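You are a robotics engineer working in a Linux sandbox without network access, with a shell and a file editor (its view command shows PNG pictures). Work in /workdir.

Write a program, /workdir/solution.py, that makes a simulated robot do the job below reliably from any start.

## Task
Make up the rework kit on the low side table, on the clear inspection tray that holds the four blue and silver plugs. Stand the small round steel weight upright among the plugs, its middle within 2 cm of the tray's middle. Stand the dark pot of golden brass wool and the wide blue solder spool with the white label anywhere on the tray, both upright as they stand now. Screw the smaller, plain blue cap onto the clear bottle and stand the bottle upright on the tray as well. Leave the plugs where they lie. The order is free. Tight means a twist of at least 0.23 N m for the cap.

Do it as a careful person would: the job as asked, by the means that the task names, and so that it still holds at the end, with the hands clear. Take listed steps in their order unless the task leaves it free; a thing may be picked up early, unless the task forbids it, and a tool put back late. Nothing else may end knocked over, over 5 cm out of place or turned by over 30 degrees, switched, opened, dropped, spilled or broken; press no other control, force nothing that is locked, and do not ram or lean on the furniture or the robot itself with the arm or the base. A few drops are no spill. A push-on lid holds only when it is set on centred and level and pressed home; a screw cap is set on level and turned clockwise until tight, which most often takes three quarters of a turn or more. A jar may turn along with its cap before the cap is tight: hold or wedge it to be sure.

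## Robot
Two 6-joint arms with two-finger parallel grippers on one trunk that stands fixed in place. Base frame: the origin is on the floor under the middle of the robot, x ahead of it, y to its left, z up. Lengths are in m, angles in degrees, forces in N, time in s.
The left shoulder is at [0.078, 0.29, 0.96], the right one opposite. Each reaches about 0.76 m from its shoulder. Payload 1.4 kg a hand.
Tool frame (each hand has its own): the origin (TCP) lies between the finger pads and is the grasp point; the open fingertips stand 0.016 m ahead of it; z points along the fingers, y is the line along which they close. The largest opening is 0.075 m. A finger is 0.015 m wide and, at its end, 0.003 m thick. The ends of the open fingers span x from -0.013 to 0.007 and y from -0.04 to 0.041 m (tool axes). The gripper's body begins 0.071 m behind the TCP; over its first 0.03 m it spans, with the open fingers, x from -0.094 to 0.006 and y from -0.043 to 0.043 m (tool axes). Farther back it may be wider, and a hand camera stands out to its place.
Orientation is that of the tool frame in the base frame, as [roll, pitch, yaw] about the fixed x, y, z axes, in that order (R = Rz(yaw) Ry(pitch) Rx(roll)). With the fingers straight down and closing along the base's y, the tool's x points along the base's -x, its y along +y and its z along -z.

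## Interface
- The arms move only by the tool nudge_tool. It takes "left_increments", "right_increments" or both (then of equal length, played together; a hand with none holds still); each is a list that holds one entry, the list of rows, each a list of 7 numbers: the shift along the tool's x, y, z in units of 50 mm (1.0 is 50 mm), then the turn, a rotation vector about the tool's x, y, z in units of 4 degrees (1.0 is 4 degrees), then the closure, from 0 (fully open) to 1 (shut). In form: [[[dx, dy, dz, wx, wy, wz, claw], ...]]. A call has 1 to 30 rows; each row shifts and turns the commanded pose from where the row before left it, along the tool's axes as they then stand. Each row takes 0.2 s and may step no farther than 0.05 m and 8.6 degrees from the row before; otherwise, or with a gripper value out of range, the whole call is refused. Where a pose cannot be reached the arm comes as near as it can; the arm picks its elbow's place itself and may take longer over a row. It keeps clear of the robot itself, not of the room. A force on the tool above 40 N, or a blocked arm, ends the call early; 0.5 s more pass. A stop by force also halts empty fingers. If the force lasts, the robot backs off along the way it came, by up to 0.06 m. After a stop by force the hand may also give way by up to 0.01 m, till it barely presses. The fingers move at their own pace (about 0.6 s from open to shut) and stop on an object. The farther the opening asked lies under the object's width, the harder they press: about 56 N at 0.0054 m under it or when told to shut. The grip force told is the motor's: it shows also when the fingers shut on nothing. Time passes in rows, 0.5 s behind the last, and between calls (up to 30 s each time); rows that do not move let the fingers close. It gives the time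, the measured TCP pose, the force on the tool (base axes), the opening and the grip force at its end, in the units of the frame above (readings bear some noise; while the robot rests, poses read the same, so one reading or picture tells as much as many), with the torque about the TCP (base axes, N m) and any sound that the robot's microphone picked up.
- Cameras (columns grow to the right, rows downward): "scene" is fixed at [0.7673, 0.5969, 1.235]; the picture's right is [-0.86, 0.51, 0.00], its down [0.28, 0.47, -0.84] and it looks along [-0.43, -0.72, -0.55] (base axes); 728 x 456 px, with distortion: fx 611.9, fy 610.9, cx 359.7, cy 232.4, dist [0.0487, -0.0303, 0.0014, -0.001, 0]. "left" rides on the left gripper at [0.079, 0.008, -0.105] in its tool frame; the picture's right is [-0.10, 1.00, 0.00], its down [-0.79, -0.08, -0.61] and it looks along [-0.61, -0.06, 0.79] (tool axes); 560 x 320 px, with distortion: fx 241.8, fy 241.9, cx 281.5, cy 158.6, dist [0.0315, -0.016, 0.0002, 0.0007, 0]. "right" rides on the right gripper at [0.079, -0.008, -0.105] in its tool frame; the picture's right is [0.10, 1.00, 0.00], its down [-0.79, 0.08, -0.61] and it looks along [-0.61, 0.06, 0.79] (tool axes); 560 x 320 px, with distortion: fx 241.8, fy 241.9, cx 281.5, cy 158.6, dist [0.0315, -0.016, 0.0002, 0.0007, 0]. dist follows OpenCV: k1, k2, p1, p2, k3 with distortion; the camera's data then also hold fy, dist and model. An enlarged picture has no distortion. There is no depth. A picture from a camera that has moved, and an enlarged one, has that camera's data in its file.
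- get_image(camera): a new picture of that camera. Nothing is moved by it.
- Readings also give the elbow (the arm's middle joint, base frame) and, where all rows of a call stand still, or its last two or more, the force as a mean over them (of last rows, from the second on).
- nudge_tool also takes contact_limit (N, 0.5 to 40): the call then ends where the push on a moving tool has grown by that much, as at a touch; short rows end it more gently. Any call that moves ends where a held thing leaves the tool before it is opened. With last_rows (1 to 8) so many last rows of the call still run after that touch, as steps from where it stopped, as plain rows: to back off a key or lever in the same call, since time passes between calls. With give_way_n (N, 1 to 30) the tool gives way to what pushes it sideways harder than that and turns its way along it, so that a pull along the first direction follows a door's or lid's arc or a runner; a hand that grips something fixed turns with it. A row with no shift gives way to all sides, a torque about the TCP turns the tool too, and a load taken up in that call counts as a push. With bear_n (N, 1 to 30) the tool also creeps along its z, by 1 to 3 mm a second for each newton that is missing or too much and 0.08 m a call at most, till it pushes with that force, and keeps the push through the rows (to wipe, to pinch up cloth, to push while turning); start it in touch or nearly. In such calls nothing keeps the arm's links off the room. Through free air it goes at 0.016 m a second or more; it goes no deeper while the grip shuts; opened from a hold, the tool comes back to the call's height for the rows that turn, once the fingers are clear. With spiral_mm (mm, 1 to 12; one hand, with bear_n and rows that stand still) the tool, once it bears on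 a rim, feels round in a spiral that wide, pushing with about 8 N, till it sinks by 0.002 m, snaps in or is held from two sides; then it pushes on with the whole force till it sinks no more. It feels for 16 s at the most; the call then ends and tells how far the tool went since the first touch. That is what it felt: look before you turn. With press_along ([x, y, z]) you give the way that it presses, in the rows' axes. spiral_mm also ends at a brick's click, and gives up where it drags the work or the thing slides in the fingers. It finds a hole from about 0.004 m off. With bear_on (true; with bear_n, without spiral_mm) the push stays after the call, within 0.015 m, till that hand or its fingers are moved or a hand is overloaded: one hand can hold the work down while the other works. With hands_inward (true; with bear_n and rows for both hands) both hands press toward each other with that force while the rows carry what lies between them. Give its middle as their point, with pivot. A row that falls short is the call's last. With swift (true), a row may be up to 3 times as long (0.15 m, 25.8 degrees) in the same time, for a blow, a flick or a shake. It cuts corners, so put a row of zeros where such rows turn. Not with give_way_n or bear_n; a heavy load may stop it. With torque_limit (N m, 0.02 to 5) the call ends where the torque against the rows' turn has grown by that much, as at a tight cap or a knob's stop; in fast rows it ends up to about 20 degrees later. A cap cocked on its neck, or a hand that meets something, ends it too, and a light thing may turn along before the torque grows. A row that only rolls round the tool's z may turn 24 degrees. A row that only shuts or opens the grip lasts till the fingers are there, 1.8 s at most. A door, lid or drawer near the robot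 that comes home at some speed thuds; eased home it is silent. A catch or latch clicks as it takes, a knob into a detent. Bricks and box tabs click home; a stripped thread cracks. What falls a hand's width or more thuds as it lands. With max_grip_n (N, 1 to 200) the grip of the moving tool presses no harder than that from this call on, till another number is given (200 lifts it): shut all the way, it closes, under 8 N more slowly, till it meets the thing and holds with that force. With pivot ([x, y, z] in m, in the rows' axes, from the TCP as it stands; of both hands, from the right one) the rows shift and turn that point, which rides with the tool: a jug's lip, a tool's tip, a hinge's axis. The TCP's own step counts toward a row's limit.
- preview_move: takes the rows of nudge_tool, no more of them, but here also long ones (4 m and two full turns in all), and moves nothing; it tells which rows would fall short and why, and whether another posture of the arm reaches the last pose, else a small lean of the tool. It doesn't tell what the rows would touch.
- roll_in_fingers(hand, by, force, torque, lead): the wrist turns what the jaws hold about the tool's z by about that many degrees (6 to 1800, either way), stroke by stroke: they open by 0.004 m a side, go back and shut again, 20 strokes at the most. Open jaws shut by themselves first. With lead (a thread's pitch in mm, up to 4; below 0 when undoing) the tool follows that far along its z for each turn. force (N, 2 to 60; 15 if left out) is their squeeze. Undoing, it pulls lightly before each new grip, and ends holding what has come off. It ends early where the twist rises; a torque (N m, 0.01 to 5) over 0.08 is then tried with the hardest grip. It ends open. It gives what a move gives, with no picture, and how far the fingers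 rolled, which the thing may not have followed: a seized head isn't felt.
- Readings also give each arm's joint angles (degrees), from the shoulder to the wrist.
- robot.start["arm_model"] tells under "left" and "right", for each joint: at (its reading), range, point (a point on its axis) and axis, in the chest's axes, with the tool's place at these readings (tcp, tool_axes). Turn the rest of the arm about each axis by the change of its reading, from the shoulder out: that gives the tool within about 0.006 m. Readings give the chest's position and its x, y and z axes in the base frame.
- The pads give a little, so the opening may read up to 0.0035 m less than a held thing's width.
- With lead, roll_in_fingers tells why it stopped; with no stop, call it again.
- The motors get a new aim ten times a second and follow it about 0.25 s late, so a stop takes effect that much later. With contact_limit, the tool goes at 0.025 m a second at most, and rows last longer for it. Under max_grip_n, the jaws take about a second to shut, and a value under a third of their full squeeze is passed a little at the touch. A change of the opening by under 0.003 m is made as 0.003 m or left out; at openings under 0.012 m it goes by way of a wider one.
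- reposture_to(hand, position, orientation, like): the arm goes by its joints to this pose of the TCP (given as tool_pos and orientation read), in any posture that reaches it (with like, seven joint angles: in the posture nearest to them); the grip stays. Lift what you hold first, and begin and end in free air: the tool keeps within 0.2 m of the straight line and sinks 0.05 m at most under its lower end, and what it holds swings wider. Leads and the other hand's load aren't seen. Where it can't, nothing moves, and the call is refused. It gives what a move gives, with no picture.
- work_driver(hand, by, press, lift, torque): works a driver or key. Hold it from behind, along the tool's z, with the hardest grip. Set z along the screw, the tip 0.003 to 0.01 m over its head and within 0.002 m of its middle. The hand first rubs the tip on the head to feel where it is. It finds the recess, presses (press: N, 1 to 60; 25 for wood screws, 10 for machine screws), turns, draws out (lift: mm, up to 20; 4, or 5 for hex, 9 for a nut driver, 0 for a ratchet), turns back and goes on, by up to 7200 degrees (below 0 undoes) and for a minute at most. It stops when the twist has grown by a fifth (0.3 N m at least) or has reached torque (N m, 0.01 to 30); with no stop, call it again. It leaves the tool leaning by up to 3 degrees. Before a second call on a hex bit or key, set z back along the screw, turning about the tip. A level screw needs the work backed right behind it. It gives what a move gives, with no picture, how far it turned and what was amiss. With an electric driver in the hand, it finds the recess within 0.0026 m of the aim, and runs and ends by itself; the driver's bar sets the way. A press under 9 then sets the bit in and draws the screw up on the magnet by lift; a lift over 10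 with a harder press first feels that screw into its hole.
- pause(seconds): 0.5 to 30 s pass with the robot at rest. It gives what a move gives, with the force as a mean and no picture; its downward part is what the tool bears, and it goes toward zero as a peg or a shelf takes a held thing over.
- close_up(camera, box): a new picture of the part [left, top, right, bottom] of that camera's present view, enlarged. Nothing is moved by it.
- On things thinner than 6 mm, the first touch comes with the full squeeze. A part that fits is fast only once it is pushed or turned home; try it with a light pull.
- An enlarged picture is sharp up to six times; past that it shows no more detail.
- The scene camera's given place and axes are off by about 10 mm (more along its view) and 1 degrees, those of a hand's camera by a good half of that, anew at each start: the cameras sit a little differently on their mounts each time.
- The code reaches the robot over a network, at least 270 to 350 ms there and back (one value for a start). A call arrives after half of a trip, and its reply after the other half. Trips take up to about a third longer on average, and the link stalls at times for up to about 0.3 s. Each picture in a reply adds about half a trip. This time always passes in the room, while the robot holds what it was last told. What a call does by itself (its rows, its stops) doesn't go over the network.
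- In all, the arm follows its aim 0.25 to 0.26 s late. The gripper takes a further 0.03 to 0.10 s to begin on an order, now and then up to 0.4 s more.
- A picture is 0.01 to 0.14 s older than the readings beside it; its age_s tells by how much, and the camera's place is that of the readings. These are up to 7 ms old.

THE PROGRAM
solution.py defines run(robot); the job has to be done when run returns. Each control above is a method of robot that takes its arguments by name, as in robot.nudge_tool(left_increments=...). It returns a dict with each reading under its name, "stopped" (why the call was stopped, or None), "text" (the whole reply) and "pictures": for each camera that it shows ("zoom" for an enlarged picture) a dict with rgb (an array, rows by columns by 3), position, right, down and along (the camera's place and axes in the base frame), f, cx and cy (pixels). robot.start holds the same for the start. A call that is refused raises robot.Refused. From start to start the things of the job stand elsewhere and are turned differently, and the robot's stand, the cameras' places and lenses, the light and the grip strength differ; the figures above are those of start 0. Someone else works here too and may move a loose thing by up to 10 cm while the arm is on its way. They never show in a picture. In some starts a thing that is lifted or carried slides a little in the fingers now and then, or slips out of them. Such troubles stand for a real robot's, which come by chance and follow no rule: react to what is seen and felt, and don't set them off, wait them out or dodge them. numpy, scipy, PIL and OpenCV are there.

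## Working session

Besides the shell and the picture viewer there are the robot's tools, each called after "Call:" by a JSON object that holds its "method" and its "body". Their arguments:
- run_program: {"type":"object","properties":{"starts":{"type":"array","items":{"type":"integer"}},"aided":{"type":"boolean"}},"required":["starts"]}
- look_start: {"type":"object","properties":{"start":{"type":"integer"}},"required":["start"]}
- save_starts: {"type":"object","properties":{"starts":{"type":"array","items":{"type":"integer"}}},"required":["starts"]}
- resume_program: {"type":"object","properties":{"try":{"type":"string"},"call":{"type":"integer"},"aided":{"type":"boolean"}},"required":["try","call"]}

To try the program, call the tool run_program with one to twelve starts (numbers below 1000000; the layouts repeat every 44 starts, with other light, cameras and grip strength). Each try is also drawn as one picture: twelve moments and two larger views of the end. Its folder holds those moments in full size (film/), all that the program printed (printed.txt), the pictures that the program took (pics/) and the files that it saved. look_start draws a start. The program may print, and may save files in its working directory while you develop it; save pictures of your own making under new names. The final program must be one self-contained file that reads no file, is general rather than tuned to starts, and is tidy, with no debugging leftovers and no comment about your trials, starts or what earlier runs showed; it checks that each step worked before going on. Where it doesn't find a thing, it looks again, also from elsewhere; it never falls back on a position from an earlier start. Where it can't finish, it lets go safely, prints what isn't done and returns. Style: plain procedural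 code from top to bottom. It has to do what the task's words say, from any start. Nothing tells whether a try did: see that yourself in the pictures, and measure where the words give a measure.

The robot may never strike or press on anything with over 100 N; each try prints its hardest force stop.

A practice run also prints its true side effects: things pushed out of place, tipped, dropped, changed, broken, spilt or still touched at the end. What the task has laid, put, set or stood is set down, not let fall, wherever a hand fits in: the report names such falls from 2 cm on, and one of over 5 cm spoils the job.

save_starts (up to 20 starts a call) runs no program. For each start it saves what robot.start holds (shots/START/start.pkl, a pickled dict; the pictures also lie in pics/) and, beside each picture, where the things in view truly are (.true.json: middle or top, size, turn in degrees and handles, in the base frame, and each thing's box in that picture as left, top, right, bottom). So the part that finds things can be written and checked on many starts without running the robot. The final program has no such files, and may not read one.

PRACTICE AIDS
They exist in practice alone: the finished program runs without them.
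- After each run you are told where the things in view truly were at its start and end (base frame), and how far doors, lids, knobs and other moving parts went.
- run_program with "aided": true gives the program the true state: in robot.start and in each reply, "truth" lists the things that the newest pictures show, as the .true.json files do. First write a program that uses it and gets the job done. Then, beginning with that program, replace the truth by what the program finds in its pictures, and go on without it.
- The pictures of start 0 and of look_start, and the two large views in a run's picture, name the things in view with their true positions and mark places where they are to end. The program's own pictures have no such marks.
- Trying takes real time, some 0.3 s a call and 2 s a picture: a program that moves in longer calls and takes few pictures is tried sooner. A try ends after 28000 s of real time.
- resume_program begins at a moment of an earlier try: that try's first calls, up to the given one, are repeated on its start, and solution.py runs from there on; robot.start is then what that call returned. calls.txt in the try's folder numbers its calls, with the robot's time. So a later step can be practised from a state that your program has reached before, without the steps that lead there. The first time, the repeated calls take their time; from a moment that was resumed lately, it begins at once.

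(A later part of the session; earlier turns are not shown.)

```bash
cd /workdir; sed -n 1,160p src/b_vision.py
```

```text
# ----------------------------------------------------------------------------------------------
# Pictures, and the outlines that the things are expected to show in them
# ----------------------------------------------------------------------------------------------
def make_view(camera, picture):
    """An undistorted picture with its planes and with the camera's pose as read."""
    rgb, f = picture["rgb"], picture["f"]
    covered = np.zeros(rgb.shape[:2], np.uint8)
    if "dist" in picture:
        lens = np.array([[f, 0, picture["cx"]], [0, picture["fy"], picture["cy"]], [0, 0, 1]])
        square = np.array([[f, 0, picture["cx"]], [0, f, picture["cy"]], [0, 0, 1]])
        maps = cv2.initUndistortRectifyMap(lens, np.array(picture["dist"], float), None, square,
                                           rgb.shape[1::-1], cv2.CV_32FC1)
        rgb = cv2.remap(rgb, *maps, cv2.INTER_LINEAR, borderMode=cv2.BORDER_REPLICATE)
        covered = cv2.remap(covered, *maps, cv2.INTER_NEAREST, borderValue=1)
    smooth = cv2.GaussianBlur(rgb.astype(np.float32), (0, 0), 0.7)
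    smooth *= 170 / max(np.percentile(smooth.mean(2), 90), 60)
    red, green, blue = cv2.split(smooth)
    planes = cv2.merge([(red + green + blue) / 3, np.maximum(blue - np.maximum(red, green), 0),
                        np.maximum(np.minimum(red, 1.3 * green) - 1.3 * blue, 0)])
    u, _, vt = np.linalg.svd(np.array([picture["right"], picture["down"], picture["along"]]).T)
    view = {"camera": camera, "planes": planes, "border": covered, "covered": covered.copy(), "fields": {},
            "f": f, "centre": np.array([picture["cx"], picture["cy"]]),
            "place": np.array(picture["position"], float), "axes": u @ vt}
    if camera != "scene":
        view["tool"], view["opening"] = read_pose(camera), job["reading"][camera + "_grip_width"]
    return view


def project(view, points, pose=None):
    """Pixels and depths of points in a view."""
    eye, axes = (pose or camera_pose(view))[:2]
    local = (points - eye) @ axes
    return view["f"] * local[..., :2] / np.maximum(local[..., 2:], 0.01) + view["centre"], local[..., 2]


def sample(image, pixels, outside=0.0):
    """Bilinear samples of an image at an array of pixels."""
    flat = np.ascontiguousarray(pixels, np.float32).reshape(-1, 2)
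    padded = np.zeros((len(flat) // 1024 * 1024 + 1024, 2), np.float32)
    padded[:len(flat)] = flat
    values = cv2.remap(image, padded.reshape(-1, 1024, 2), None, cv2.INTER_LINEAR, borderValue=(outside,) * 4)
    return values.reshape(len(padded), -1)[:len(flat)].reshape(pixels.shape[:-1] + image.shape[2:])


def stroke(points, tangents, outward, plane, contrast, width=0.0):
    """Rows of an outline. With a width it is a light or dark line, without one a step."""
    count = np.ones((len(points), 1))
    return np.hstack([points, tangents * count, outward * count, count * [plane, contrast, width]])


def straight(start, end, count, outward, plane, contrast, width=0.0):
    start, end = np.array(start, float), np.array(end, float)
    points = start + np.outer((np.arange(count) + 0.5) / count, end - start)
    return stroke(points, unit(end - start), np.array(outward, float), plane, contrast, width)


def ring(radius, height, count, plane, contrast, width=0.0):
    angles = np.arange(count) * 2 * np.pi / count
    return stroke(radius * level(angles) + height * UP, level(angles + np.pi / 2), level(angles),
                  plane, contrast, width)


def flanks(lower, upper, count, eye, plane, contrast):
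    """The two side lines of a cone between two (radius, height) circles, seen from the eye."""
    slope = (upper[0] - lower[0]) / (upper[1] - lower[1])
    cosine = (lower[0] + slope * (eye[2] - lower[1])) / (np.hypot(eye[0], eye[1]) + 1e-9)
    sides = [level(np.arctan2(eye[1], eye[0]) + s * np.arccos(cosine)) for s in (-1, 1) if abs(cosine) < 1]
    return [straight(lower[0] * n + lower[1] * UP, upper[0] * n + upper[1] * UP, count, n, plane, contrast)
            for n in sides]


def drum_outline(drum, eye, plane, contrast, ends=(0, 1)):
    radius, heights = drum[0], drum[1:]
    count = int(radius * 1500) + 12
    parts = []
    for end in ends:
        rows, facing = ring(radius, heights[end], count, plane, contrast), 2 * end - 1
        wall_shows = ((eye - rows[:, :3]) * rows[:, 6:9]).sum(1) > 0
        rows[:, 8] = facing
        parts.append(rows[wall_shows != (end == 1 and eye[2] > heights[1])])
    steep = np.hypot(eye[0], eye[1]) / np.linalg.norm(eye)
    count = int((heights[1] - heights[0]) * steep * count / (2 * np.pi * radius))
    return parts + (flanks((radius, heights[0]), (radius, heights[1]), count, eye, plane, contrast) if count else [])


def tray_outline():
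    a, b = TRAY_HALF - 0.0025
    parts = [straight((-a, 0, TRAY_RIBS), (a, 0, TRAY_RIBS), 18, (0, 1, 0), GREY, 1, 0.004),
             straight((0, -b, TRAY_RIBS), (0, b, TRAY_RIBS), 12, (1, 0, 0), GREY, 1, 0.004)]
    for s in (-1, 1):
        parts.append(straight((-a, s * b, TRAY_RIM), (a, s * b, TRAY_RIM), 18, (0, s, 0), GREY, 1, 0.005))
        parts.append(straight((s * a, -b, TRAY_RIM), (s * a, b, TRAY_RIM), 12, (s, 0, 0), GREY, 1, 0.005))
    for x, y in PLUG_PLACES:
        parts.append(straight((x, y - 0.013, PLUG_TOP), (x, y + 0.013, PLUG_TOP), 5, (1, 0, 0), BLUE, 1, 0.007))
        parts += [straight((x - 0.002, y + s * 0.0152, PLUG_TOP), (x + 0.002, y + s * 0.0152, PLUG_TOP), 1,
                           (0, s, 0), BLUE, 1) for s in (-1, 1)]
    return np.vstack(parts)


def machine_outline():
    half, knob = CABINET_HALF, KNOB_HEIGHT
    parts = [straight((0.012, -half, CABINET_TOP), (0.012, half, CABINET_TOP), 36, UP, GREY, 1)]
    for s in (-1, 1):
        parts += [straight((0.012, s * half, CABINET_TOP), (0.012, s * half, 0.5), 9, (0, s, 0), GREY, 1),
                  straight((0, s * 0.016, knob - 0.01), (0, s * 0.016, knob + 0.01), 6, (0, s, 0), GREY, -1),
                  straight((0, -0.01, knob + s * 0.016), (0, 0.01, knob + s * 0.016), 6, s * UP, GREY, -1)]
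        parts += [straight(a + [0, s * TAPE_HALF, 0], b + [0, s * TAPE_HALF, 0], 4, (0, s, 0), GREY, 1)
                  for a, b in zip(TAPE[:-2], TAPE[1:-1])]
    return np.vstack(parts)


def finger_outline(opening):
    parts = []
    for s in (-1, 1):
        y = s * opening / 2
        parts += [straight((0.006, y + s * 0.0027, 0.012), (0.006, y + s * 0.0064, -0.01), 10, (0, s, 0), GREY, -1),
                  straight((0.006, y + s * 0.008, -0.015), (0.006, y + s * 0.0202, -0.045), 10, (0, s, 0), GREY, -1),
                  straight((0.0045, y + s * 0.0007, 0.0157), (0.0045, y + s * 0.0017, 0.0157), 3, (0, 0, 1), GREY, -1),
                  straight((-0.0155, y, 0.006), (-0.036, y, -0.0245), 10, (0, -s, 0), GREY, -1)]
    return np.vstack(parts)


def behind_drum(points, eye, drum, margin):
    """Which points the drum hides from the eye; all in the drum's own frame."""
    ray = eye - points
    a, b = (ray[:, :2] ** 2).sum(1) + 1e-12, (points[:, :2] * ray[:, :2]).sum(1)
    square = b * b - a * ((points[:, :2] ** 2).sum(1) - (drum[0] + margin) ** 2)
    root = np.sqrt(np.maximum(square, 0))
    ends = (np.array(drum[1:])[:, None] - points[:, 2]) / np.where(ray[:, 2] == 0, 1e-9, ray[:, 2])
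    enters = np.maximum.reduce([(-b - root) / a, ends.min(0), 0 * a + 1e-3])
    return (square > 0) & (enters < np.minimum.reduce([(root - b) / a, ends.max(0), 0 * a + 1]))


def placed(rows, position, axes):
    rows[:, :9] = (rows[:, :9].reshape(-1, 3) @ axes.T).reshape(-1, 9)
    rows[:, :3] += position
    return rows


def outline(name, eye, position, axes):
    """The outline rows of a thing at this pose, as far as it doesn't hide them itself."""
    near = (eye - position) @ axes
    parts = [tray_outline()] if name == "tray" else [machine_outline()] if name == "machine" else []
    for index, plane, contrast in OUTLINES.get(name, []):
        drum = DRUMS[name][index]
        rows = np.vstack(drum_outline(drum, near, plane, contrast, (0,) if "bottle" in name and index == 0 else (0, 1)))
        for other in {"bottle": [], "capped bottle": DRUMS[name][1:2]}.get(name, DRUMS[name]):
            if other != drum:
                rows = rows[~behind_drum(rows[:, :3], near, other, -0.0003)]
        parts.append(rows)
    if name == "pot":
        rows = ring(0.0232, 0.0255, 24, GOLD, 1)
        parts.append(rows[~behind_drum(rows[:, :3], near, DRUMS[name][1], 0.0)])
    if name == "bottle":
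        parts += [ring(0.0169, 0.136, 48, GREY, -1, 0.0022)]
        parts += flanks((0.018, 0.115), (0.018, 0.134), 4, near, GREY, 0)
        parts += flanks((0.0308, 0.099), (0.0195, 0.111), 4, near, GREY, 0)
    return placed(np.vstack(parts), position, axes)
```

```bash
cd /workdir; cat src/c_body.py src/e_move.py
```

```text
# ----------------------------------------------------------------------------------------------
# Clearances
# ----------------------------------------------------------------------------------------------
JOINT_RANGES = np.array([[-110, -88, ELBOW_BEND, -88, -88, -118], [110, 118, 175, 88, 88, 118]])
JOINT_MARGINS = np.array([5, 5, 10, 6, 6, 7])
AMPLE_ROOM, ARM_SPHERES, GUARD_MARGIN = 2.5, 13, 0.006
STRIP_PAD = np.array([0.005, 0.006, 0.003])

# Corners of a finger: x, y outward of its pad, z.
FINGER_CORNERS = [(0.005, 0.0, 0.016), (-0.008, 0.0, 0.016), (-0.014, 0.0, 0.009), (0.005, 0.003, 0.016),
                  (0.006, 0.0, -0.06), (0.006, 0.024, -0.055), (-0.06, 0.0, -0.06), (-0.06, 0.02, -0.06)]


# A finger flares toward its base: z, x of its back edge, and its thickness.
FINGER_PROFILE = [(0.014, -0.008, 0.003), (0.005, -0.016, 0.004), (-0.005, -0.025, 0.006), (-0.016, -0.035, 0.009),
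                  (-0.03, -0.048, 0.014), (-0.045, -0.066, 0.02), (-0.06, -0.092, 0.024)]
FINGER_EDGE = [(-0.024, -0.039, 0.012), (-0.038, -0.054, 0.017), (-0.047, -0.068, 0.02), (-0.052, -0.08, 0.022),
               (-0.057, -0.092, 0.023), (-0.065, -0.092, 0.023)]
FINGER_SPHERES = 8 * len(FINGER_PROFILE) + 4 * len(FINGER_EDGE)


def hand_spheres(opening):
    """Rows of x, y, z and radius that fill the hand, in the tool's frame."""
    finger = [(x, thick / 2, z, thick / 2) for z, back, thick in FINGER_PROFILE
              for x in np.linspace(back + thick / 2, 0.006 - thick / 2, 4)]
    finger += [(back, y, z, 0.004) for z, back, thick in FINGER_EDGE for y in (0.004, thick - 0.004)]
    rows = [(x, s * (opening / 2 + y), z, r) for s in (-1, 1) for x, y, z, r in finger]
    rows += [(x, y, -0.08, 0.012) for x in (-0.082, -0.056, -0.03, -0.005) for y in (-0.032, 0.0, 0.032)]
    rows += [(-0.089, y, -0.075, 0.005) for y in (-0.039, -0.016, 0.016, 0.039)] + [(-0.083, 0.0, -0.098, 0.013)]
    rows += [(-0.0435, 0.0, z, 0.033) for z in (-0.11, -0.14, -0.17)]
    rows += [(x, 0.0, -0.119, 0.008) for x in (0.0, 0.02, 0.04, 0.06)] + [(0.08, 0.0, -0.124, 0.013)]
    rows += [(x, y, z, r) for x, z, r in ((0.092, -0.117, 0.008), (0.081, -0.108, 0.012)) for y in (-0.012, 0.012)]
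    return np.array(rows)


def arm_spheres(hand, positions, axes, opening):
    """Centres (poses by spheres) and radii of spheres that fill an arm and its hand."""
    _, places, directions = posture(hand, positions, axes)
    shoulder, elbow, fourth, wrist = (places[:, j] for j in (1, 2, 3, 4))
    crook = elbow + 0.045 * np.cross(unit(fourth - elbow), directions[:, 2])
    links = [(shoulder + t * (elbow - shoulder), 0.04) for t in (0.25, 0.5, 0.75, 1.0)]
    links += [(crook + t * (fourth - crook), 0.04) for t in np.linspace(0, 1, 6)]
    links += [((fourth + wrist) / 2, 0.04), (wrist - 0.055 * directions[:, 4], 0.036),
              ((fourth + wrist) / 2 - 0.04 * directions[:, 4], 0.036)]
    rows = hand_spheres(opening)
    centres = positions[:, None] + rows[:, :3] @ axes.transpose(0, 2, 1)
    return (np.concatenate([centres, np.stack([centre for centre, _ in links], 1)], 1),
            np.r_[rows[:, 3], [radius for _, radius in links]])


def block(low, high, margin, origin=np.zeros(3), axes=np.eye(3), is_round=False):
    """An obstacle: a box, or a cylinder along its z, and the margin to keep from it."""
    low, high = np.array(low, float), np.array(high, float)
    return origin + axes @ (low + high) / 2, axes, (high - low) / 2, margin, is_round


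def put_machine(origin, axes):
    """Keeps the machine's solid parts (cabinet, channel, reel, end plate, tape) and the space that the rest takes."""
    space = [block(low, high, 0.018, origin, axes) for low, high in (
        ((0.04, -0.32, 0.0), (1.0, 0.32, 1.5)), ((-0.47, 0.165, 1.13), (0.1, 0.26, 1.45)),
        ((-0.15, 0.165, 0.95), (0.1, 0.26, 1.45)))]
    blocks = [block(low, high, 0.018, origin, axes) for low, high in (
        ((0.0, -0.32, 0.0), (1.0, 0.32, 0.74)), ((-0.018, 0.025, 0.838), (0.1, 0.108, 0.88)))]
    hub = origin + axes @ REEL, axes @ turn([-np.pi / 2, 0, 0])
    blocks += [block((-r, -r, near), (r, r, 0.045), 0.018, *hub, True) for r, near in ((0.105, -0.02), (0.015, -0.09))]
    for a, b, half in [(*END_PLATE, 0.042), *((a, b, TAPE_HALF) for a, b in zip(TAPE, TAPE[1:]))]:
        along = unit(b - a)
        across = unit(np.cross(UP, along))
        frame = axes @ np.column_stack([along, across, np.cross(along, across)])
        size = np.array([np.linalg.norm(b - a), half, 0.0])
        blocks.append(block(-size * [0, 1, 0] - STRIP_PAD, size + STRIP_PAD, 0.013, origin + axes @ a, frame))
    job["machine"] = blocks + space
    job["machine boxes"] = [np.array(column) for column in zip(*blocks)][:3]


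def obstacles(ignore):
    """The table, the robot's stand, the machine and the things. Unfound things may stand anywhere."""
    floor = TABLE_TOP + max([0.146 if "bottle" in name else 0.06 for name in job["lost"]], default=0)
    blocks = [block((0.2, -1, 0), (1.5, 1, floor), 0.002), block((-0.13, -0.435, 0.79), (0.16, 0.435, 0.86), 0.012),
              block((-0.1, -0.1, 0), (0.11, 0.1, 0.8), 0.012), block((-0.07, -0.035, 0.8), (0.02, 0.035, 1.6), 0.012)]
    poses = {name: (place_of(name), axes_of(name)) for name in standing() if name not in ignore}
    poses.update({name: (foot, np.eye(3)) for name, foot in job["imagined"].items()})
    for name, pose in poses.items():
        if name == "tray":
            blocks += [block((x - a, y - b, 0), (x + a, y + b, top), margin, *pose) for x, y, a, b, top, margin in TRAY_PARTS]
        else:
            margin = 0.009 if "bottle" in name else 0.006
            blocks += [block((-r, -r, low), (r, r, high), margin, *pose, True) for r, low, high in DRUMS[name]]
    return blocks + job["machine"]


def load_spheres(name):
    """Spheres, in the tool's frame, that fill a held thing."""
    position, axes = own_pose(name)
    radius, _, top = DRUMS[name][0]
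    rows = [(*((radius - 0.004) * n + z * UP), 0.004) for n in level(np.arange(12) * np.pi / 6)
            for z in np.linspace(0.004, top - 0.004, 2 + int(top / 0.04))] + [(0, 0, 0.004, 0.004)]
    return np.array([(*(position + axes @ row[:3]), row[3]) for row in rows])


def sphere_gaps(centres, radii, others, other_radii):
    """The least gap between each pose's spheres and one other set of spheres."""
    gaps, radii = np.full(len(centres), np.inf), radii + np.zeros(centres.shape[:2])
    near = (abs(centres - np.clip(centres, others.min(0), others.max(0))).max(2) < radii + 0.07).any(1)
    centres, radii, others, other_radii = (np.float32(a) for a in (centres[near], radii[near], others, other_radii))
    square = (centres ** 2).sum(-1)[..., None] + (others ** 2).sum(-1) - 2 * centres @ others.T
    gaps[near] = (np.sqrt(np.maximum(square, 0)) - radii[..., None] - other_radii).min((-1, -2))
    return gaps


def guarded_spheres(hand, positions, axes, opening):
    """The robot keeps its arms apart as they are read. These spheres of one arm must not meet those of the other."""
    centres, radii = arm_spheres(hand, *as_read(hand, positions, axes), opening)
    return centres, radii + np.where(np.arange(len(radii)) < FINGER_SPHERES, -0.009, 0.0065)


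def room(hand, ways, opening, ignore=(), extra=0.0, in_transit=False, other_way=None):
    """For each way the tightest clearance, in units of its margin: under 1 it is too tight.

    In transit the hand's load counts too, and so does the other arm, where it is or else at the way given.
    """
    if len(ways) > 1 and ways.size > 5 * 600:
        halves = zip(np.array_split(ways, 2), np.array_split(extra + 0 * ways[..., 0], 2))
        return np.concatenate([room(hand, half, opening, ignore, more, in_transit, other_way) for half, more in halves])
    positions, axes = pose_of(ways.reshape(-1, 5))
    angles = posture(hand, positions, axes)[0] - np.degrees(joint_errors(hand, positions, axes)[0])
    result = (np.minimum(angles - JOINT_RANGES[0], JOINT_RANGES[1] - angles) / JOINT_MARGINS).min(1)
    chosen = np.flatnonzero(result > 0)
    centres, radii = arm_spheres(hand, positions[chosen], axes[chosen], opening)
    from_base = np.linalg.norm((centres - ARM_BASE[hand])[:, :-ARM_SPHERES, :2], axis=2).min(1)
    result[chosen] = np.minimum(result[chosen], (from_base - 0.075) / 0.02)
    for name in load_of(hand) if in_transit else []:
        rows = load_spheres(name)
        centres = np.hstack([centres, positions[chosen, None] + rows[:, :3] @ axes[chosen].transpose(0, 2, 1)])
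        radii = np.r_[radii, rows[:, 3]]
    radii = radii + (extra + 0 * ways[..., 0]).reshape(-1, 1)[chosen]
    ratios = np.full(radii.shape, AMPLE_ROOM)
    for middle, frame, half, margin, is_round in obstacles(ignore):
        reach = abs(frame) @ half + AMPLE_ROOM * margin
        near = abs(centres[..., 2] - middle[2]) < reach[2] + radii
        over = abs((centres[near] - middle) @ frame)
        over = (np.column_stack([np.hypot(over[:, 0], over[:, 1]), over[:, 2]]) - half[1:]) if is_round else over - half
        gaps = np.linalg.norm(np.maximum(over, 0), axis=1) + np.minimum(over.max(1), 0) - radii[near]
        ratios[near] = np.minimum(ratios[near], gaps / margin)
    result[chosen] = np.minimum(result[chosen], ratios.min(1))
    if in_transit:
        other_pose = pose_of((present_way(other_hand(hand)) if other_way is None else other_way)[None])
        others, other_radii = arm_spheres(other_hand(hand), *other_pose, FULL_OPENING)
        gaps = sphere_gaps(centres, radii, others[0], other_radii)
        result[chosen] = np.minimum(result[chosen], gaps / 0.008)
        near = chosen[gaps < 0.08]
        if len(near):
            others, other_radii = guarded_spheres(other_hand(hand), *other_pose, FULL_OPENING)
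            gaps = sphere_gaps(*guarded_spheres(hand, positions[near], axes[near], opening), others[0], other_radii)
            result[near] = np.minimum(result[near], gaps / GUARD_MARGIN)
    return result.reshape(ways.shape[:-1])


# ----------------------------------------------------------------------------------------------
# Moving
# ----------------------------------------------------------------------------------------------
LOST_MOTION = np.array([0.38, 1.15, 0.45, 0.45, 0.45, 0.45])
JOINT_GRAIN = np.array([0.06, 0.08, 0.12, 0.2, 0.2, 0.3])


def order(control, **arguments):
    """Gives the robot an order and keeps the readings that come back."""
    reading = job["reading"] = getattr(job["robot"], control)(**arguments)
    for name, hand in list(job["held"].items()):
        if reading[hand + "_grip_width"] < 0.006 or "left the tool" in (reading["stopped"] or ""):
            print(f"The {name} has slipped out of the {hand} hand.")
            mark_lost(name)
            del job["held"][name]
            job["fallen"].add(name)
    return reading


def mark_lost(name):
    job["lost"][name] = np.r_[place_of(name)[:2], TABLE_TOP]
    job["known"].discard(name)


def jolt(hand, distance):
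    """The farther an arm has moved, the less the estimate of its errors still holds."""
    slot, kept = SLOT[hand + " play"], np.exp(-distance / 0.06)
    job["state"][slot] *= kept
    job["cover"][slot, :] *= kept
    job["cover"][:, slot] *= kept
    widen(hand + " play", SPREADS[hand + " play"] * np.sqrt(1 - kept ** 2))
    widen(hand + " joints", np.full(6, np.radians(0.2) * np.sqrt(distance)))


def rows_between(start, end, claw, step):
    shift, spin = end[0] - start[0], turn_vector(start[1].T @ end[1])
    count = int(np.ceil(max(np.linalg.norm(shift) / step, np.linalg.norm(spin) / (4 * step), 1)))
    return [[*map(float, shift @ start[1] @ turn(spin * i / count) / count / 0.05),
             *map(float, np.degrees(spin) / count / 4), claw] for i in range(count)]


def aims_for(hand, poses):
    """Poses to ask of the motors for these true ones: a joint that turns back first loses some way."""
    angles, lean, aims = posture(hand, *read_pose(hand))[0], job["lean"][hand], []
    first_lean = lean
    for pose in poses:
        position, axes = motor_pose(hand, *pose)
        new_angles, places, directions = posture(hand, position, axes)
        change, angles = new_angles - angles, new_angles
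        half = LOST_MOTION / 2 * [1, 0.4 + 1.3 * np.linalg.norm((position - ARM_BASE[hand])[:2]), 1, 1, 1, 1]
        lean = np.where(abs(change) > JOINT_GRAIN, np.sign(change) * half, np.clip(lean + change, -half, half))
        more = np.radians(np.where(abs(change) > JOINT_GRAIN, lean - first_lean, 0))[:, None] * directions
        aims.append((position + np.cross(more, position - places).sum(0), turn(more.sum(0)) @ axes))
    job["lean"][hand] = lean
    return aims


def play(hand, rows, **options):
    """Runs rows on one arm. Returns why they were stopped, if they were."""
    for first in range(0, len(rows), 30):
        reading = order("nudge_tool", **{hand + "_increments": [rows[first:first + 30]]}, **options)
        stopped = reading["stopped"] or next((key for key in reading if "out of reach" in key), None)
        if stopped:
            job["lean"][hand] = np.zeros(6)
            break
    jolt(hand, (np.linalg.norm(np.array(rows)[:, :6] * np.repeat([0.05, 0.01], 3), axis=1)).sum())
    return stopped


def move(hand, ways, step=0.025, **options):
    """Takes the tool through these ways. Returns why it was stopped, if it was."""
    aims = [read_pose(hand)] + aims_for(hand, [pose_of(way) for way in ways])
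    return play(hand, [row for pair in zip(aims, aims[1:]) for row in rows_between(*pair, job["claw"][hand], step)], **options)


def settle(hand, way, within, tries=5):
    """Corrects for the joints' friction and sag till the tool is at this way."""
    for attempt in range(tries + 1):
        (position, axes), (aim, aim_axes) = true_pose(hand), pose_of(way)
        if np.linalg.norm((aim - position) * [1, 1, 0.5]) < within and np.linalg.norm(turn_vector(aim_axes.T @ axes)) < 0.02:
            return True
        if attempt == tries or move(hand, [way]):
            return False


def feel_down(hand, way, depth):
    """Steps down over a way till the hand is this far under it, or is held up.

    The arm is soft, so it only bears lightly on what it meets; it presses on a little where it is held
    up early. Returns how far the hand then is above the way, and how far its aim has run ahead of it.
    """
    lag, here = 0.0, present_way(hand)
    while here[2] > way[2] - depth and lag < (0.0065 if here[2] < way[2] + 0.004 else 0.014):
        aim = np.r_[(way if lag < 0.002 else here)[:2], here[2] - 0.003, (way if lag < 0.002 else here)[3:]]
        stopped, here = move(hand, [aim]), present_way(hand)
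        lag = lag + here[2] - aim[2] if here[2] - aim[2] > 0.001 else 0.0
        if stopped:
            break
    return here[2] - way[2], lag


def travel(hand, way):
    """Takes the hand to a way along a clear route, more slowly where it is tight. Tells whether it got there."""
    route = plan_route(hand, way)
    if route is None:
        return False
    care = np.clip(3.5 - room(hand, route, job["reading"][hand + "_grip_width"], in_transit=True), 1, 2.5)
    gone = (care * np.linalg.norm(np.diff(route, axis=0, prepend=route[:1]) * [1, 1, 1, 0.004, 0.004], axis=1)).cumsum()
    stations = np.linspace(0, gone[-1], int(gone[-1] / 0.018) + 2)[1:]
    return not move(hand, np.column_stack([np.interp(stations, gone, column) for column in route.T]))


def park(hand, busy=()):
    """Draws a hand back to where it overlooks the table, clear of the other hand and of the ways that it will take."""
    for way in parking_ways(hand, [present_way(other_hand(hand)), *busy]):
        if np.linalg.norm((way - present_way(hand)) * [1, 1, 1, 0.002, 0.002]) < 0.04 or travel(hand, way):
            return


def make_room(hand, way):
    """Has the other hand, if it is idle, keep clear of this one at a way, over it and behind it."""
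    idle, busy = other_hand(hand), shifted(np.tile(way, (3, 1)), [0, 0.06, 0.02], [0, 0.02, 0.07])
    here = present_way(idle)[None]
    rooms = [room(idle, here, FULL_OPENING, (), 0.01, True, way) for way in busy]
    if job["claw"][idle] < 1 and min(rooms) < min(room(idle, here, FULL_OPENING, (), 0.01), 1.3):
        park(idle, busy)


def grip(hand, opening, **options):
    """Sets the jaws and returns the opening that they reach."""
    job["claw"][hand] = float(np.clip(1 - opening / FULL_OPENING, 0, 1))
    rows = [[0.0] * 6 + [job["claw"][hand]]] * 2
    return order("nudge_tool", **{hand + "_increments": [rows]}, **options)[hand + "_grip_width"]
```

```bash
cd /workdir; cat src/d_plan.py
```

```text
# ----------------------------------------------------------------------------------------------
# Planning
# ----------------------------------------------------------------------------------------------
# How a thing is gripped: the height over its foot, its width there, and the height that the open fingers pass over.
GRIPS = {"weight": (0.023, 0.0316, 0.027), "pot": (0.023, 0.055, 0.027), "spool": (0.032, 0.0676, 0.04),
         "cap": (0.021, 0.047, 0.026), "bottle": (0.131, 0.036, 0.136), "capped bottle": (0.134, 0.047, 0.144)}
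SQUAT, CAPPING = ("weight", "pot", "spool"), ("bottle", "capped bottle", "cap")
NECK_TOP, CAP_SEAT, SHOULDER, STROKE_HEIGHT, STROKE_OPENING = 0.136, 0.12, 0.104, 0.139, 0.061
TILTS = np.array([-42, -36, 0, 15, 30, 40, 46, 51, 56, 61, 66, 72, 80.0])
SKEWS = np.array([-80, -60, -42, -26, -12, 0, 12, 26, 42, 60, 80.0])
LIFTS = np.array([0.04, 0.031, 0.023, 0.016])
SIDE_GAP, UPRIGHT, LEAST_ROOM = 0.062, 7, 0.4


def opening_for(name):
    return min(GRIPS[name][1] + 0.02, FULL_OPENING)


def clearing_lift(name):
    """How far above its grip the open fingers are clear of a thing."""
    return GRIPS[name][2] - GRIPS[name][0] + 0.018


def ways_at(hand, points, tilts, skews):
    """The ways at each point, tilt and skew from the arm's own bearing."""
    ways = np.zeros((len(points), len(tilts), len(skews), 5))
    ways[..., :3], ways[..., 4] = points[:, None, None], tilts[:, None]
    ways[..., 3] = bearing(hand, points)[:, None, None] + skews
    return ways


def as_merits(rooms):
    return np.where(rooms > LEAST_ROOM, rooms - 3 * np.maximum(1 - rooms, 0), -np.inf)


def merits_of(hand, ways, opening, ignore, clear):
    """How freely the hand comes to each way and leaves it, upward or sideways. Under 1 it is tight."""
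    def more_room(*shifts):
        fine = rooms > LEAST_ROOM
        others = [np.maximum(room(hand, shifted(ways, lift, back)[fine], opening, ignore), least) for lift, back, least in shifts]
        rooms[fine] = np.minimum(rooms[fine], np.max(others, 0))

    rooms = room(hand, ways, opening, ignore)
    more_room((LIFTS[-1], 0, -np.inf))
    more_room((clear + 0.008, 0, -np.inf), (LIFTS[-1], SIDE_GAP, -np.inf))
    more_room((LIFTS[1], 0, 1.0))
    more_room((clear + 0.035, 0, 1.3))
    return as_merits(rooms)


def best_ways(hand, name, feet, ignore, axis=UP):
    """For a thing at each foot, and for each tilt that the hand has with it upright: the best grip's merit and way."""
    along = np.degrees(np.arctan2(axis[1], axis[0])) - bearing(hand, feet[0])
    skews = SKEWS if axis is UP else np.r_[SKEWS, (along + 90) % 180 - 90]
    points = feet + GRIPS[name][0] * axis
    points[:, 2] = np.maximum(points[:, 2], TABLE_TOP + 0.021)
    ways = ways_at(hand, points, TILTS, skews)
    ahead = level(np.radians(ways[..., 3]))
    ways[..., 4] -= np.degrees(np.arctan2(ahead @ axis, axis[2]))
    askew = abs(np.cross(UP, ahead) @ axis)
    merits = merits_of(hand, ways, opening_for(name), ignore, clearing_lift(name))
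    merits = np.where(askew < 0.14, merits - 4 * askew - abs(skews) / 150 - np.maximum(TILTS, -4 * TILTS)[:, None] / 200, -np.inf)
    best = merits.argmax(2)[..., None]
    return np.take_along_axis(merits, best, 2)[..., 0], np.take_along_axis(ways, best[..., None], 2)[:, :, 0]


def set_down_merits(hand, name, feet, ignore):
    """By foot and by the tilt of the grip. A squat thing may lean a little as it is set down."""
    merits = best_ways(hand, name, feet, ignore)[0]
    if name in SQUAT:
        leaning = np.where(np.diff(TILTS) < 7, merits[:, 1:] - 0.6, -np.inf)
        merits[:, :-1] = np.maximum(merits[:, :-1], leaning)
    return merits


def grips_on(name):
    """For each hand, the merits and ways of its grips on a thing where it is. Grips that have failed count less."""
    axis = axes_of(name)[:, 2] if lean_of(name) > UPRIGHT else UP
    grips = {hand: [part[0] for part in best_ways(hand, name, place_of(name)[None], (name,), axis)] for hand in HANDS}
    for hand, tilt in job["failed grips"].get(name, []):
        merits, ways = grips[hand]
        merits -= 0.2 + 0.5 * (abs(ways[:, 4] - tilt) < 3)
    return grips


def plan_carry(name, goals, costs):
    """The best carry to one of the goals, or else to a spot where the thing can be gripped anew.

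    Returns the hand, the way to take the thing, and that spot (None if there is no need for one).
    """
    here = grips_on(name)
    there = {hand: set_down_merits(hand, name, goals, (name,)) - costs[:, None] for hand in HANDS}

    def best_carry(ends):
        merits = np.array([np.minimum(here[hand][0], ends[hand]) + (here[hand][0] + ends[hand]) / 10 for hand in HANDS])
        side, end, tilt = np.unravel_index(merits.argmax(), merits.shape)
        return merits.max(), HANDS[side], here[HANDS[side]][1][tilt], end

    merit, hand, way, _ = best_carry(there)
    spots = free_spots(name)
    if merit < 0.5 and len(spots):
        midway = {side: best_ways(side, name, spots, (name,))[0] for side in HANDS}
        onward = np.max([np.minimum(midway[side], there[side].max(0)).max(1) for side in HANDS], 0)
        detours = 0.8 + np.linalg.norm(spots - place_of(name), axis=1)
        relay = best_carry({side: np.minimum(midway[side], onward[:, None]) - detours[:, None] for side in HANDS})
        if relay[0] > merit:
            return relay[1], relay[2], spots[relay[3]]
    return (hand, way, None) if merit > -np.inf else None


def ways_to_set(hand, name, feet, leans, skews):
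    """The ways that stand the held thing at each foot, leaning by so many degrees."""
    foot, axes = own_pose(name)
    ways = ways_at(hand, feet, np.degrees(np.arctan2(-axes[0, 2], -axes[2, 2])) + leans, skews)
    ways[..., :3] -= pose_of(ways)[1] @ foot
    ways[..., 2] += DRUMS[name][0][0] * abs(np.sin(np.radians(leans)))[:, None]
    return ways


def plan_set_down(hand, name, goals, costs):
    """How the held thing can be set down, the best first: the goal's number, the lean and the skew."""
    leans = np.array([0, -3, 3, -6, 6, -10, 10.0] if name in SQUAT else [0, -2, 2.0])
    skews = np.arange(-80, 81, 8.0)
    ignore = ("bottle",) if name == "cap" and goals[0, 2] > TABLE_TOP + SHOULDER else ()
    merits = merits_of(hand, ways_to_set(hand, name, goals, leans, skews), opening_for(name), ignore, clearing_lift(name))
    merits -= abs(skews) / 150 + abs(leans)[:, None] / 8 + costs[:, None, None]
    choices = []
    while merits.max(initial=-np.inf) > -np.inf and len(choices) < 4:
        goal, lean, skew = np.unravel_index(merits.argmax(), merits.shape)
        choices.append((goal, leans[lean], skews[skew]))
        merits[np.ix_(np.linalg.norm(goals - goals[goal], axis=1) < 0.04, leans == leans, abs(skews - skews[skew]) < 20)] = -np.inf
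    return choices


def on_tray(spots):
    return place_of("tray") + spots @ axes_of("tray").T


def table_points():
    """Points known to be over the table: the tray's corners, and where things stand or have stood."""
    corners = on_tray(np.column_stack([QUADRANTS * TRAY_HALF, np.zeros(4)])) if "tray" in job["known"] else []
    return [*corners, *map(place_of, standing()), *job["vacated"]]


def free_spots(name):
    """Free places for a thing beside the tray, inside the span of the points known to be over the table."""
    radius, hull = DRUMS[name][0][0], cv2.convexHull(np.float32(table_points())[:, :2].copy())
    spots = grid(np.array([0.5, 0.0, TABLE_TOP]), 0.4, 0.02)
    spots = spots[[cv2.pointPolygonTest(hull, spot[:2].tolist(), True) > radius - 0.026 for spot in spots]]
    beside = (abs((spots - place_of("tray")) @ axes_of("tray"))[:, :2] - TRAY_HALF).max(1)
    return spots[has_room(name, spots, 0.02) & (beside > radius + 0.02)]


def bay_spots(name, bay):
    """Free places for a thing in a bay, in the tray's frame, and what each costs."""
    slack = 0.041 - DRUMS[name][0][0]
    shifts = grid(np.zeros(3), slack, slack)
    spots = shifts + [*bay, TRAY_FLOOR]
    free = has_room(name, on_tray(spots), 0.005)
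    return spots[free], np.linalg.norm(shifts[free], axis=1) / slack / 3


def tray_spots(name):
    """For each place on the tray that a thing may take: its spots, and what each costs."""
    if name != "weight":
        return {tuple(bay): bay_spots(name, bay) for bay in BAYS}
    shifts = np.vstack([np.zeros(3), *(far * level(np.arange(8) * np.pi / 4) for far in (0.004, 0.008))])
    return {"middle": (shifts + TRAY_CROSS * UP, np.linalg.norm(shifts, axis=1) / 0.008)}


def worth_left(later, taken):
    """How well the things that come later can be set down, when they share out the other places."""
    worths = []
    for name in later:
        worths.append({})
        for place, (spots, costs) in tray_spots(name).items():
            merits = [(set_down_merits(hand, name, on_tray(spots[::2]), later) - costs[::2, None])[:, TILTS <= (56 if name in SQUAT else 90)].max()
                      for hand in HANDS if len(spots) and place != taken]
            worths[-1][place] = max(merits + [-6.0])
    return max(sum(worth[place] for worth, place in zip(worths, share))
               for share in itertools.product(*worths) if len(set(share)) == len(share))


def goal_spots(name, later):
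    """A thing's spots in the tray's frame. They cost more where they hinder the things that come later."""
    offers = {place: offer for place, offer in tray_spots(name).items() if len(offer[0])}
    worths = []
    for place, (spots, costs) in offers.items():
        job["imagined"] = {name: on_tray(spots[costs.argmin()])}
        worths.append(worth_left(later, place) if len(offers) > 1 else 0)
    job["imagined"] = {}
    return (np.vstack([np.zeros((0, 3))] + [spots for spots, _ in offers.values()]),
            np.hstack([[]] + [costs + max(worths) - worth for (_, costs), worth in zip(offers.values(), worths)]))


def holds_on(hand, foot):
    """The ways in which a hand can hold the body of a bottle at this foot, and their merits."""
    heights = np.array([[0.055], [0.065], [0.074], [0.083]])
    ways = shifted(ways_at(hand, foot[None], np.array([68, 72, 76, 80.0]), SKEWS[2:-2])[0], heights, 0.004)
    merits = merits_of(hand, ways, FULL_OPENING, CAPPING, SHOULDER + 0.018 - heights)
    return ways[merits > -np.inf], merits[merits > -np.inf]


def sweeps_on(hand, foot):
    """For each tilt, the ways through which a hand can turn the cap of a bottle at this foot, and their merits."""
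    points, skews = (foot + STROKE_HEIGHT * UP)[None], np.arange(110, -111, -10.0)
    for ways in ways_at(hand, points, np.array([0, 15, 30, 42.0]), skews)[0]:
        lifts = (0.0, clearing_lift("capped bottle") + 0.012)
        merits = as_merits(np.min([room(hand, shifted(ways, lift), STROKE_OPENING, CAPPING) for lift in lifts], 0))
        if (merits > -np.inf).sum() > 3:
            yield ways[merits > -np.inf], merits[merits > -np.inf]


def hold_cost(holder, hold):
    """A hold costs more the more it is skewed, and the more it is like one that has been tried."""
    cost = abs(hold[3] - bearing(holder, hold)) / 200
    for tried in job["tried holds"]:
        near, alike = np.linalg.norm((hold - tried)[:2]) < 0.025, abs(hold - tried)[3:] < [6, 2]
        cost += near * (0.15 + 0.3 * alike[1] + 0.3 * alike.all())
    return cost


def plan_hold(foot):
    """How one hand holds the bottle's body at this foot while the other turns the cap.

    Returns the merit, the hand that turns, the holder's way and the ways at a stroke's start and end.
    """
    best = (-np.inf, None, None, None, None)
    for capper, holder in (HANDS, HANDS[::-1]):
        holds, hold_merits = holds_on(holder, foot)
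        if not len(holds):
            continue
        held, held_radii = arm_spheres(holder, *pose_of(holds), 2 * DRUMS["bottle"][0][0])
        guarded, guarded_radii = guarded_spheres(holder, *pose_of(holds), 2 * DRUMS["bottle"][0][0])
        for sweep, merits in sweeps_on(capper, foot):
            true, read = (fill(capper, *pose_of(sweep), STROKE_OPENING - 0.006) for fill in (arm_spheres, guarded_spheres))
            for index, hold in enumerate(holds):
                apart = np.minimum((sphere_gaps(*true, held[index], held_radii) - 0.006) / 0.003,
                                   sphere_gaps(*read, guarded[index], guarded_radii) / GUARD_MARGIN)
                both = np.minimum(np.minimum(merits, hold_merits[index]), np.where(apart > 0, apart, -np.inf))
                both -= hold_cost(holder, hold) + sweep[0, 4] / 40
                for steps in (3, 4, 6):
                    for first, last in zip(range(len(sweep)), range(steps, len(sweep))):
                        merit = both[first:last + 1].min() + steps / 8
                        if merit > best[0] and sweep[first, 3] - sweep[last, 3] < 10 * steps + 1:
                            best = (merit, capper, hold, sweep[first], sweep[last])
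    return best


def capping_merit(name, foot):
    """How well a bottle at this foot can be given its cap, if it has none yet, and have it tightened."""
    merit = plan_hold(foot)[0]
    if name == "bottle" and merit > -np.inf:
        seats = [best_ways(hand, "cap", (foot + CAP_SEAT * UP)[None], CAPPING)[0] for hand in HANDS]
        job["imagined"] = {"bottle": foot}
        picks = [best_ways(hand, "cap", place_of("cap")[None], CAPPING)[0] for hand in HANDS]
        job["imagined"] = {}
        merit = min(merit, 0.4 + max(np.minimum(seats, picks).max(), min(np.max(seats), np.max(picks)) - 1))
    return merit


def capping_spots(name, least):
    """Free spots where the bottle can be capped with more than this merit, and what each costs."""
    spots = free_spots(name)
    merits = np.array([capping_merit(name, spot) for spot in spots])
    fine = merits > least
    return spots[fine], merits.max(initial=least) - merits[fine] + 2 * np.linalg.norm(spots[fine] - place_of(name), axis=1)


# A route is checked at these shares of its length: most densely near its ends.
ROUTE_SHARES = (0.3 * np.linspace(0, 2, 44) + 0.7 * (1 - np.cos(np.linspace(0, np.pi, 44)))) / 2


def to_polar(hand, way):
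    swing = bearing(hand, way)
    return np.array([swing, np.linalg.norm((way[:3] - ARM_BASE[hand])[:2]), way[2], (way[3] - swing + 180) % 360 - 180, way[4]])


def from_polar(hand, polar):
    places = ARM_BASE[hand] + polar[..., 1:2] * level(np.radians(polar[..., 0]))
    return np.stack([places[..., 0], places[..., 1], polar[..., 2], polar[..., 0] + polar[..., 3], polar[..., 4]], -1)


def fall_risk(hand, routes):
    """A load is best carried low, and not over the plugs or the other things."""
    risk = np.zeros(routes.shape[:-1])
    for name in load_of(hand):
        positions, axes = pose_of(routes)
        feet = positions + axes @ own_pose(name)[0]
        risk += 12 * np.maximum(feet[..., 2] - TABLE_TOP - 0.025, 0)
        plugs = on_tray(np.column_stack([PLUG_PLACES, np.zeros(4)]))
        for point in [*plugs, *(place_of(other) for other in standing() if other != "tray")]:
            risk += np.clip((DRUMS[name][0][0] + 0.045 - np.linalg.norm((feet - point)[..., :2], axis=-1)) / 0.02, 0, 2)
    return risk


def plan_route(hand, goal):
    """A clear route of three legs from where the hand is to the goal, as a row of ways, or None."""
    ends = np.array([present_way(hand), goal])
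    opening, polar = job["reading"][hand + "_grip_width"], np.array([to_polar(hand, way) for way in ends])
    needed = np.minimum(room(hand, ends, opening, in_transit=True) - 0.1, 1)
    if needed[1] < 0:
        return None
    spread = np.array([8, 0.05, 0.035, 10, 0 if load_of(hand) else 10])
    vias = np.array([np.clip(polar, [-180, 0, z, -180, -90], [180, far, 2, 180, 90])
                     for z in np.arange(0.72, 1.0, 0.03) for far in (1, 0.5, 0.42, 0.34)])
    vias = np.concatenate([vias, [polar[0] + [[1 / 3], [2 / 3]] * (polar[1] - polar[0])]])
    for attempt in range(14):
        corners = np.concatenate([polar[:1] + 0 * vias[:, :1], vias, polar[1:] + 0 * vias[:, :1]], 1)
        lengths = np.linalg.norm(np.diff(corners, axis=1) * [0.008, 1, 1, 0.003, 0.003], axis=2) + 1e-6
        shares = np.clip((ROUTE_SHARES[:, None] * lengths.sum(1)[:, None, None] - lengths.cumsum(1)[:, None]) / lengths[:, None] + 1, 0, 1)
        routes = from_polar(hand, polar[0] + shares @ np.diff(corners, axis=1))
        steps = np.linalg.norm(np.diff(routes, axis=1, prepend=routes[:, :1]) * [1, 1, 1, 0.002, 0.002], axis=2)
        gone = steps.cumsum(1)
        left = gone[:, -1:] - gone
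        rooms = room(hand, routes, opening, (), np.clip(np.minimum(gone, left) / 5 - 0.003, 0, 0.012), True)
        lack = np.maximum(np.minimum(np.minimum(needed[0] + gone * 5, needed[1] + left * 5), 1) - rooms, 0)
        costs = (steps * (1 + fall_risk(hand, routes))).sum(1) - 0.1 * rooms.mean(1) + steps.max(1) + lack.max(1) + 3 * lack.mean(1)
        fine = lack.max(1) < 0.05 * attempt + 0.01
        if attempt > 2 * len(load_of(hand)) and fine.any():
            return routes[np.where(fine, costs, np.inf).argmin()]
        elite, noise = vias[np.argsort(costs)[:5]], job["random"].standard_normal((40, 2, 5))
        shares = np.sort(job["random"].uniform(-0.2, 1.2, (15, 2, 5)).clip(0, 1), axis=1)
        vias = np.concatenate([elite, np.tile(elite, (8, 1, 1)) + noise * spread * np.linspace(0.2, 1, 40)[:, None, None],
                               polar[0] + shares * (polar[1] - polar[0]) + noise[:15] * spread + [0, -0.03, 0.03, 0, 0]])
    return None


def table_middle():
    points = [place_of(name) for name in standing()] or [np.array([0.5, 0.0, 0.0])]
    return np.r_[(np.min(points, 0) + np.max(points, 0))[:2] / 2, TABLE_TOP]


def parking_ways(hand, busy):
    """Ways near the shoulder where an idle hand overlooks the table, clear of the other's busy ways, the best first."""
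    side = 1 if hand == "left" else -1
    swing, radius, z, aside, tilt = np.array(list(itertools.product(
        range(-45, 31, 15), (0.17, 0.21), (0.91, 0.95, 1.0), (-20, 0, 15, 30), (10, 28)))).T
    ways = from_polar(hand, np.column_stack([side * swing, radius, z, 0 * z, tilt]))
    toward = table_middle() - ways[:, :3]
    ways[:, 3] = np.degrees(np.arctan2(toward[:, 1], toward[:, 0])) + side * aside
    rooms = np.min([room(hand, ways, FULL_OPENING, (), 0.01, True, way) for way in busy], 0)
    costs = (abs(swing - 15) + abs(aside)) / 60 + 3 * radius + 2 * z - tilt / 30
    ranks = np.argsort(costs - np.minimum(3 * rooms - 2, np.minimum(rooms, 1.6)))
    return ways[ranks[np.sort(np.unique(swing[ranks], return_index=True)[1])]]


def viewing_ways(hand, point):
    """Ways from which the hand's camera has this point in sight, the best first."""
    ways = ways_at(hand, np.tile(point, (4, 1)), np.arange(0, 46, 15.0), SKEWS[2:-2])
    sight = unit(np.array([0.035, 0, 0]) - CAMERA_ON_TOOL)
    distances = np.array([0.26, 0.31, 0.37, 0.44])[:, None, None]
    ways[..., :3] -= (pose_of(ways)[1] @ (CAMERA_ON_TOOL + distances[..., None] * sight)[..., None])[..., 0]
    rooms = room(hand, ways, FULL_OPENING, (), 0.02, True)
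    merits = rooms / 4 - 4 * distances - abs(SKEWS[2:-2]) / 200 - ways[..., 4] / 100
    return ways[rooms > 1][np.argsort(-merits[rooms > 1])]
```

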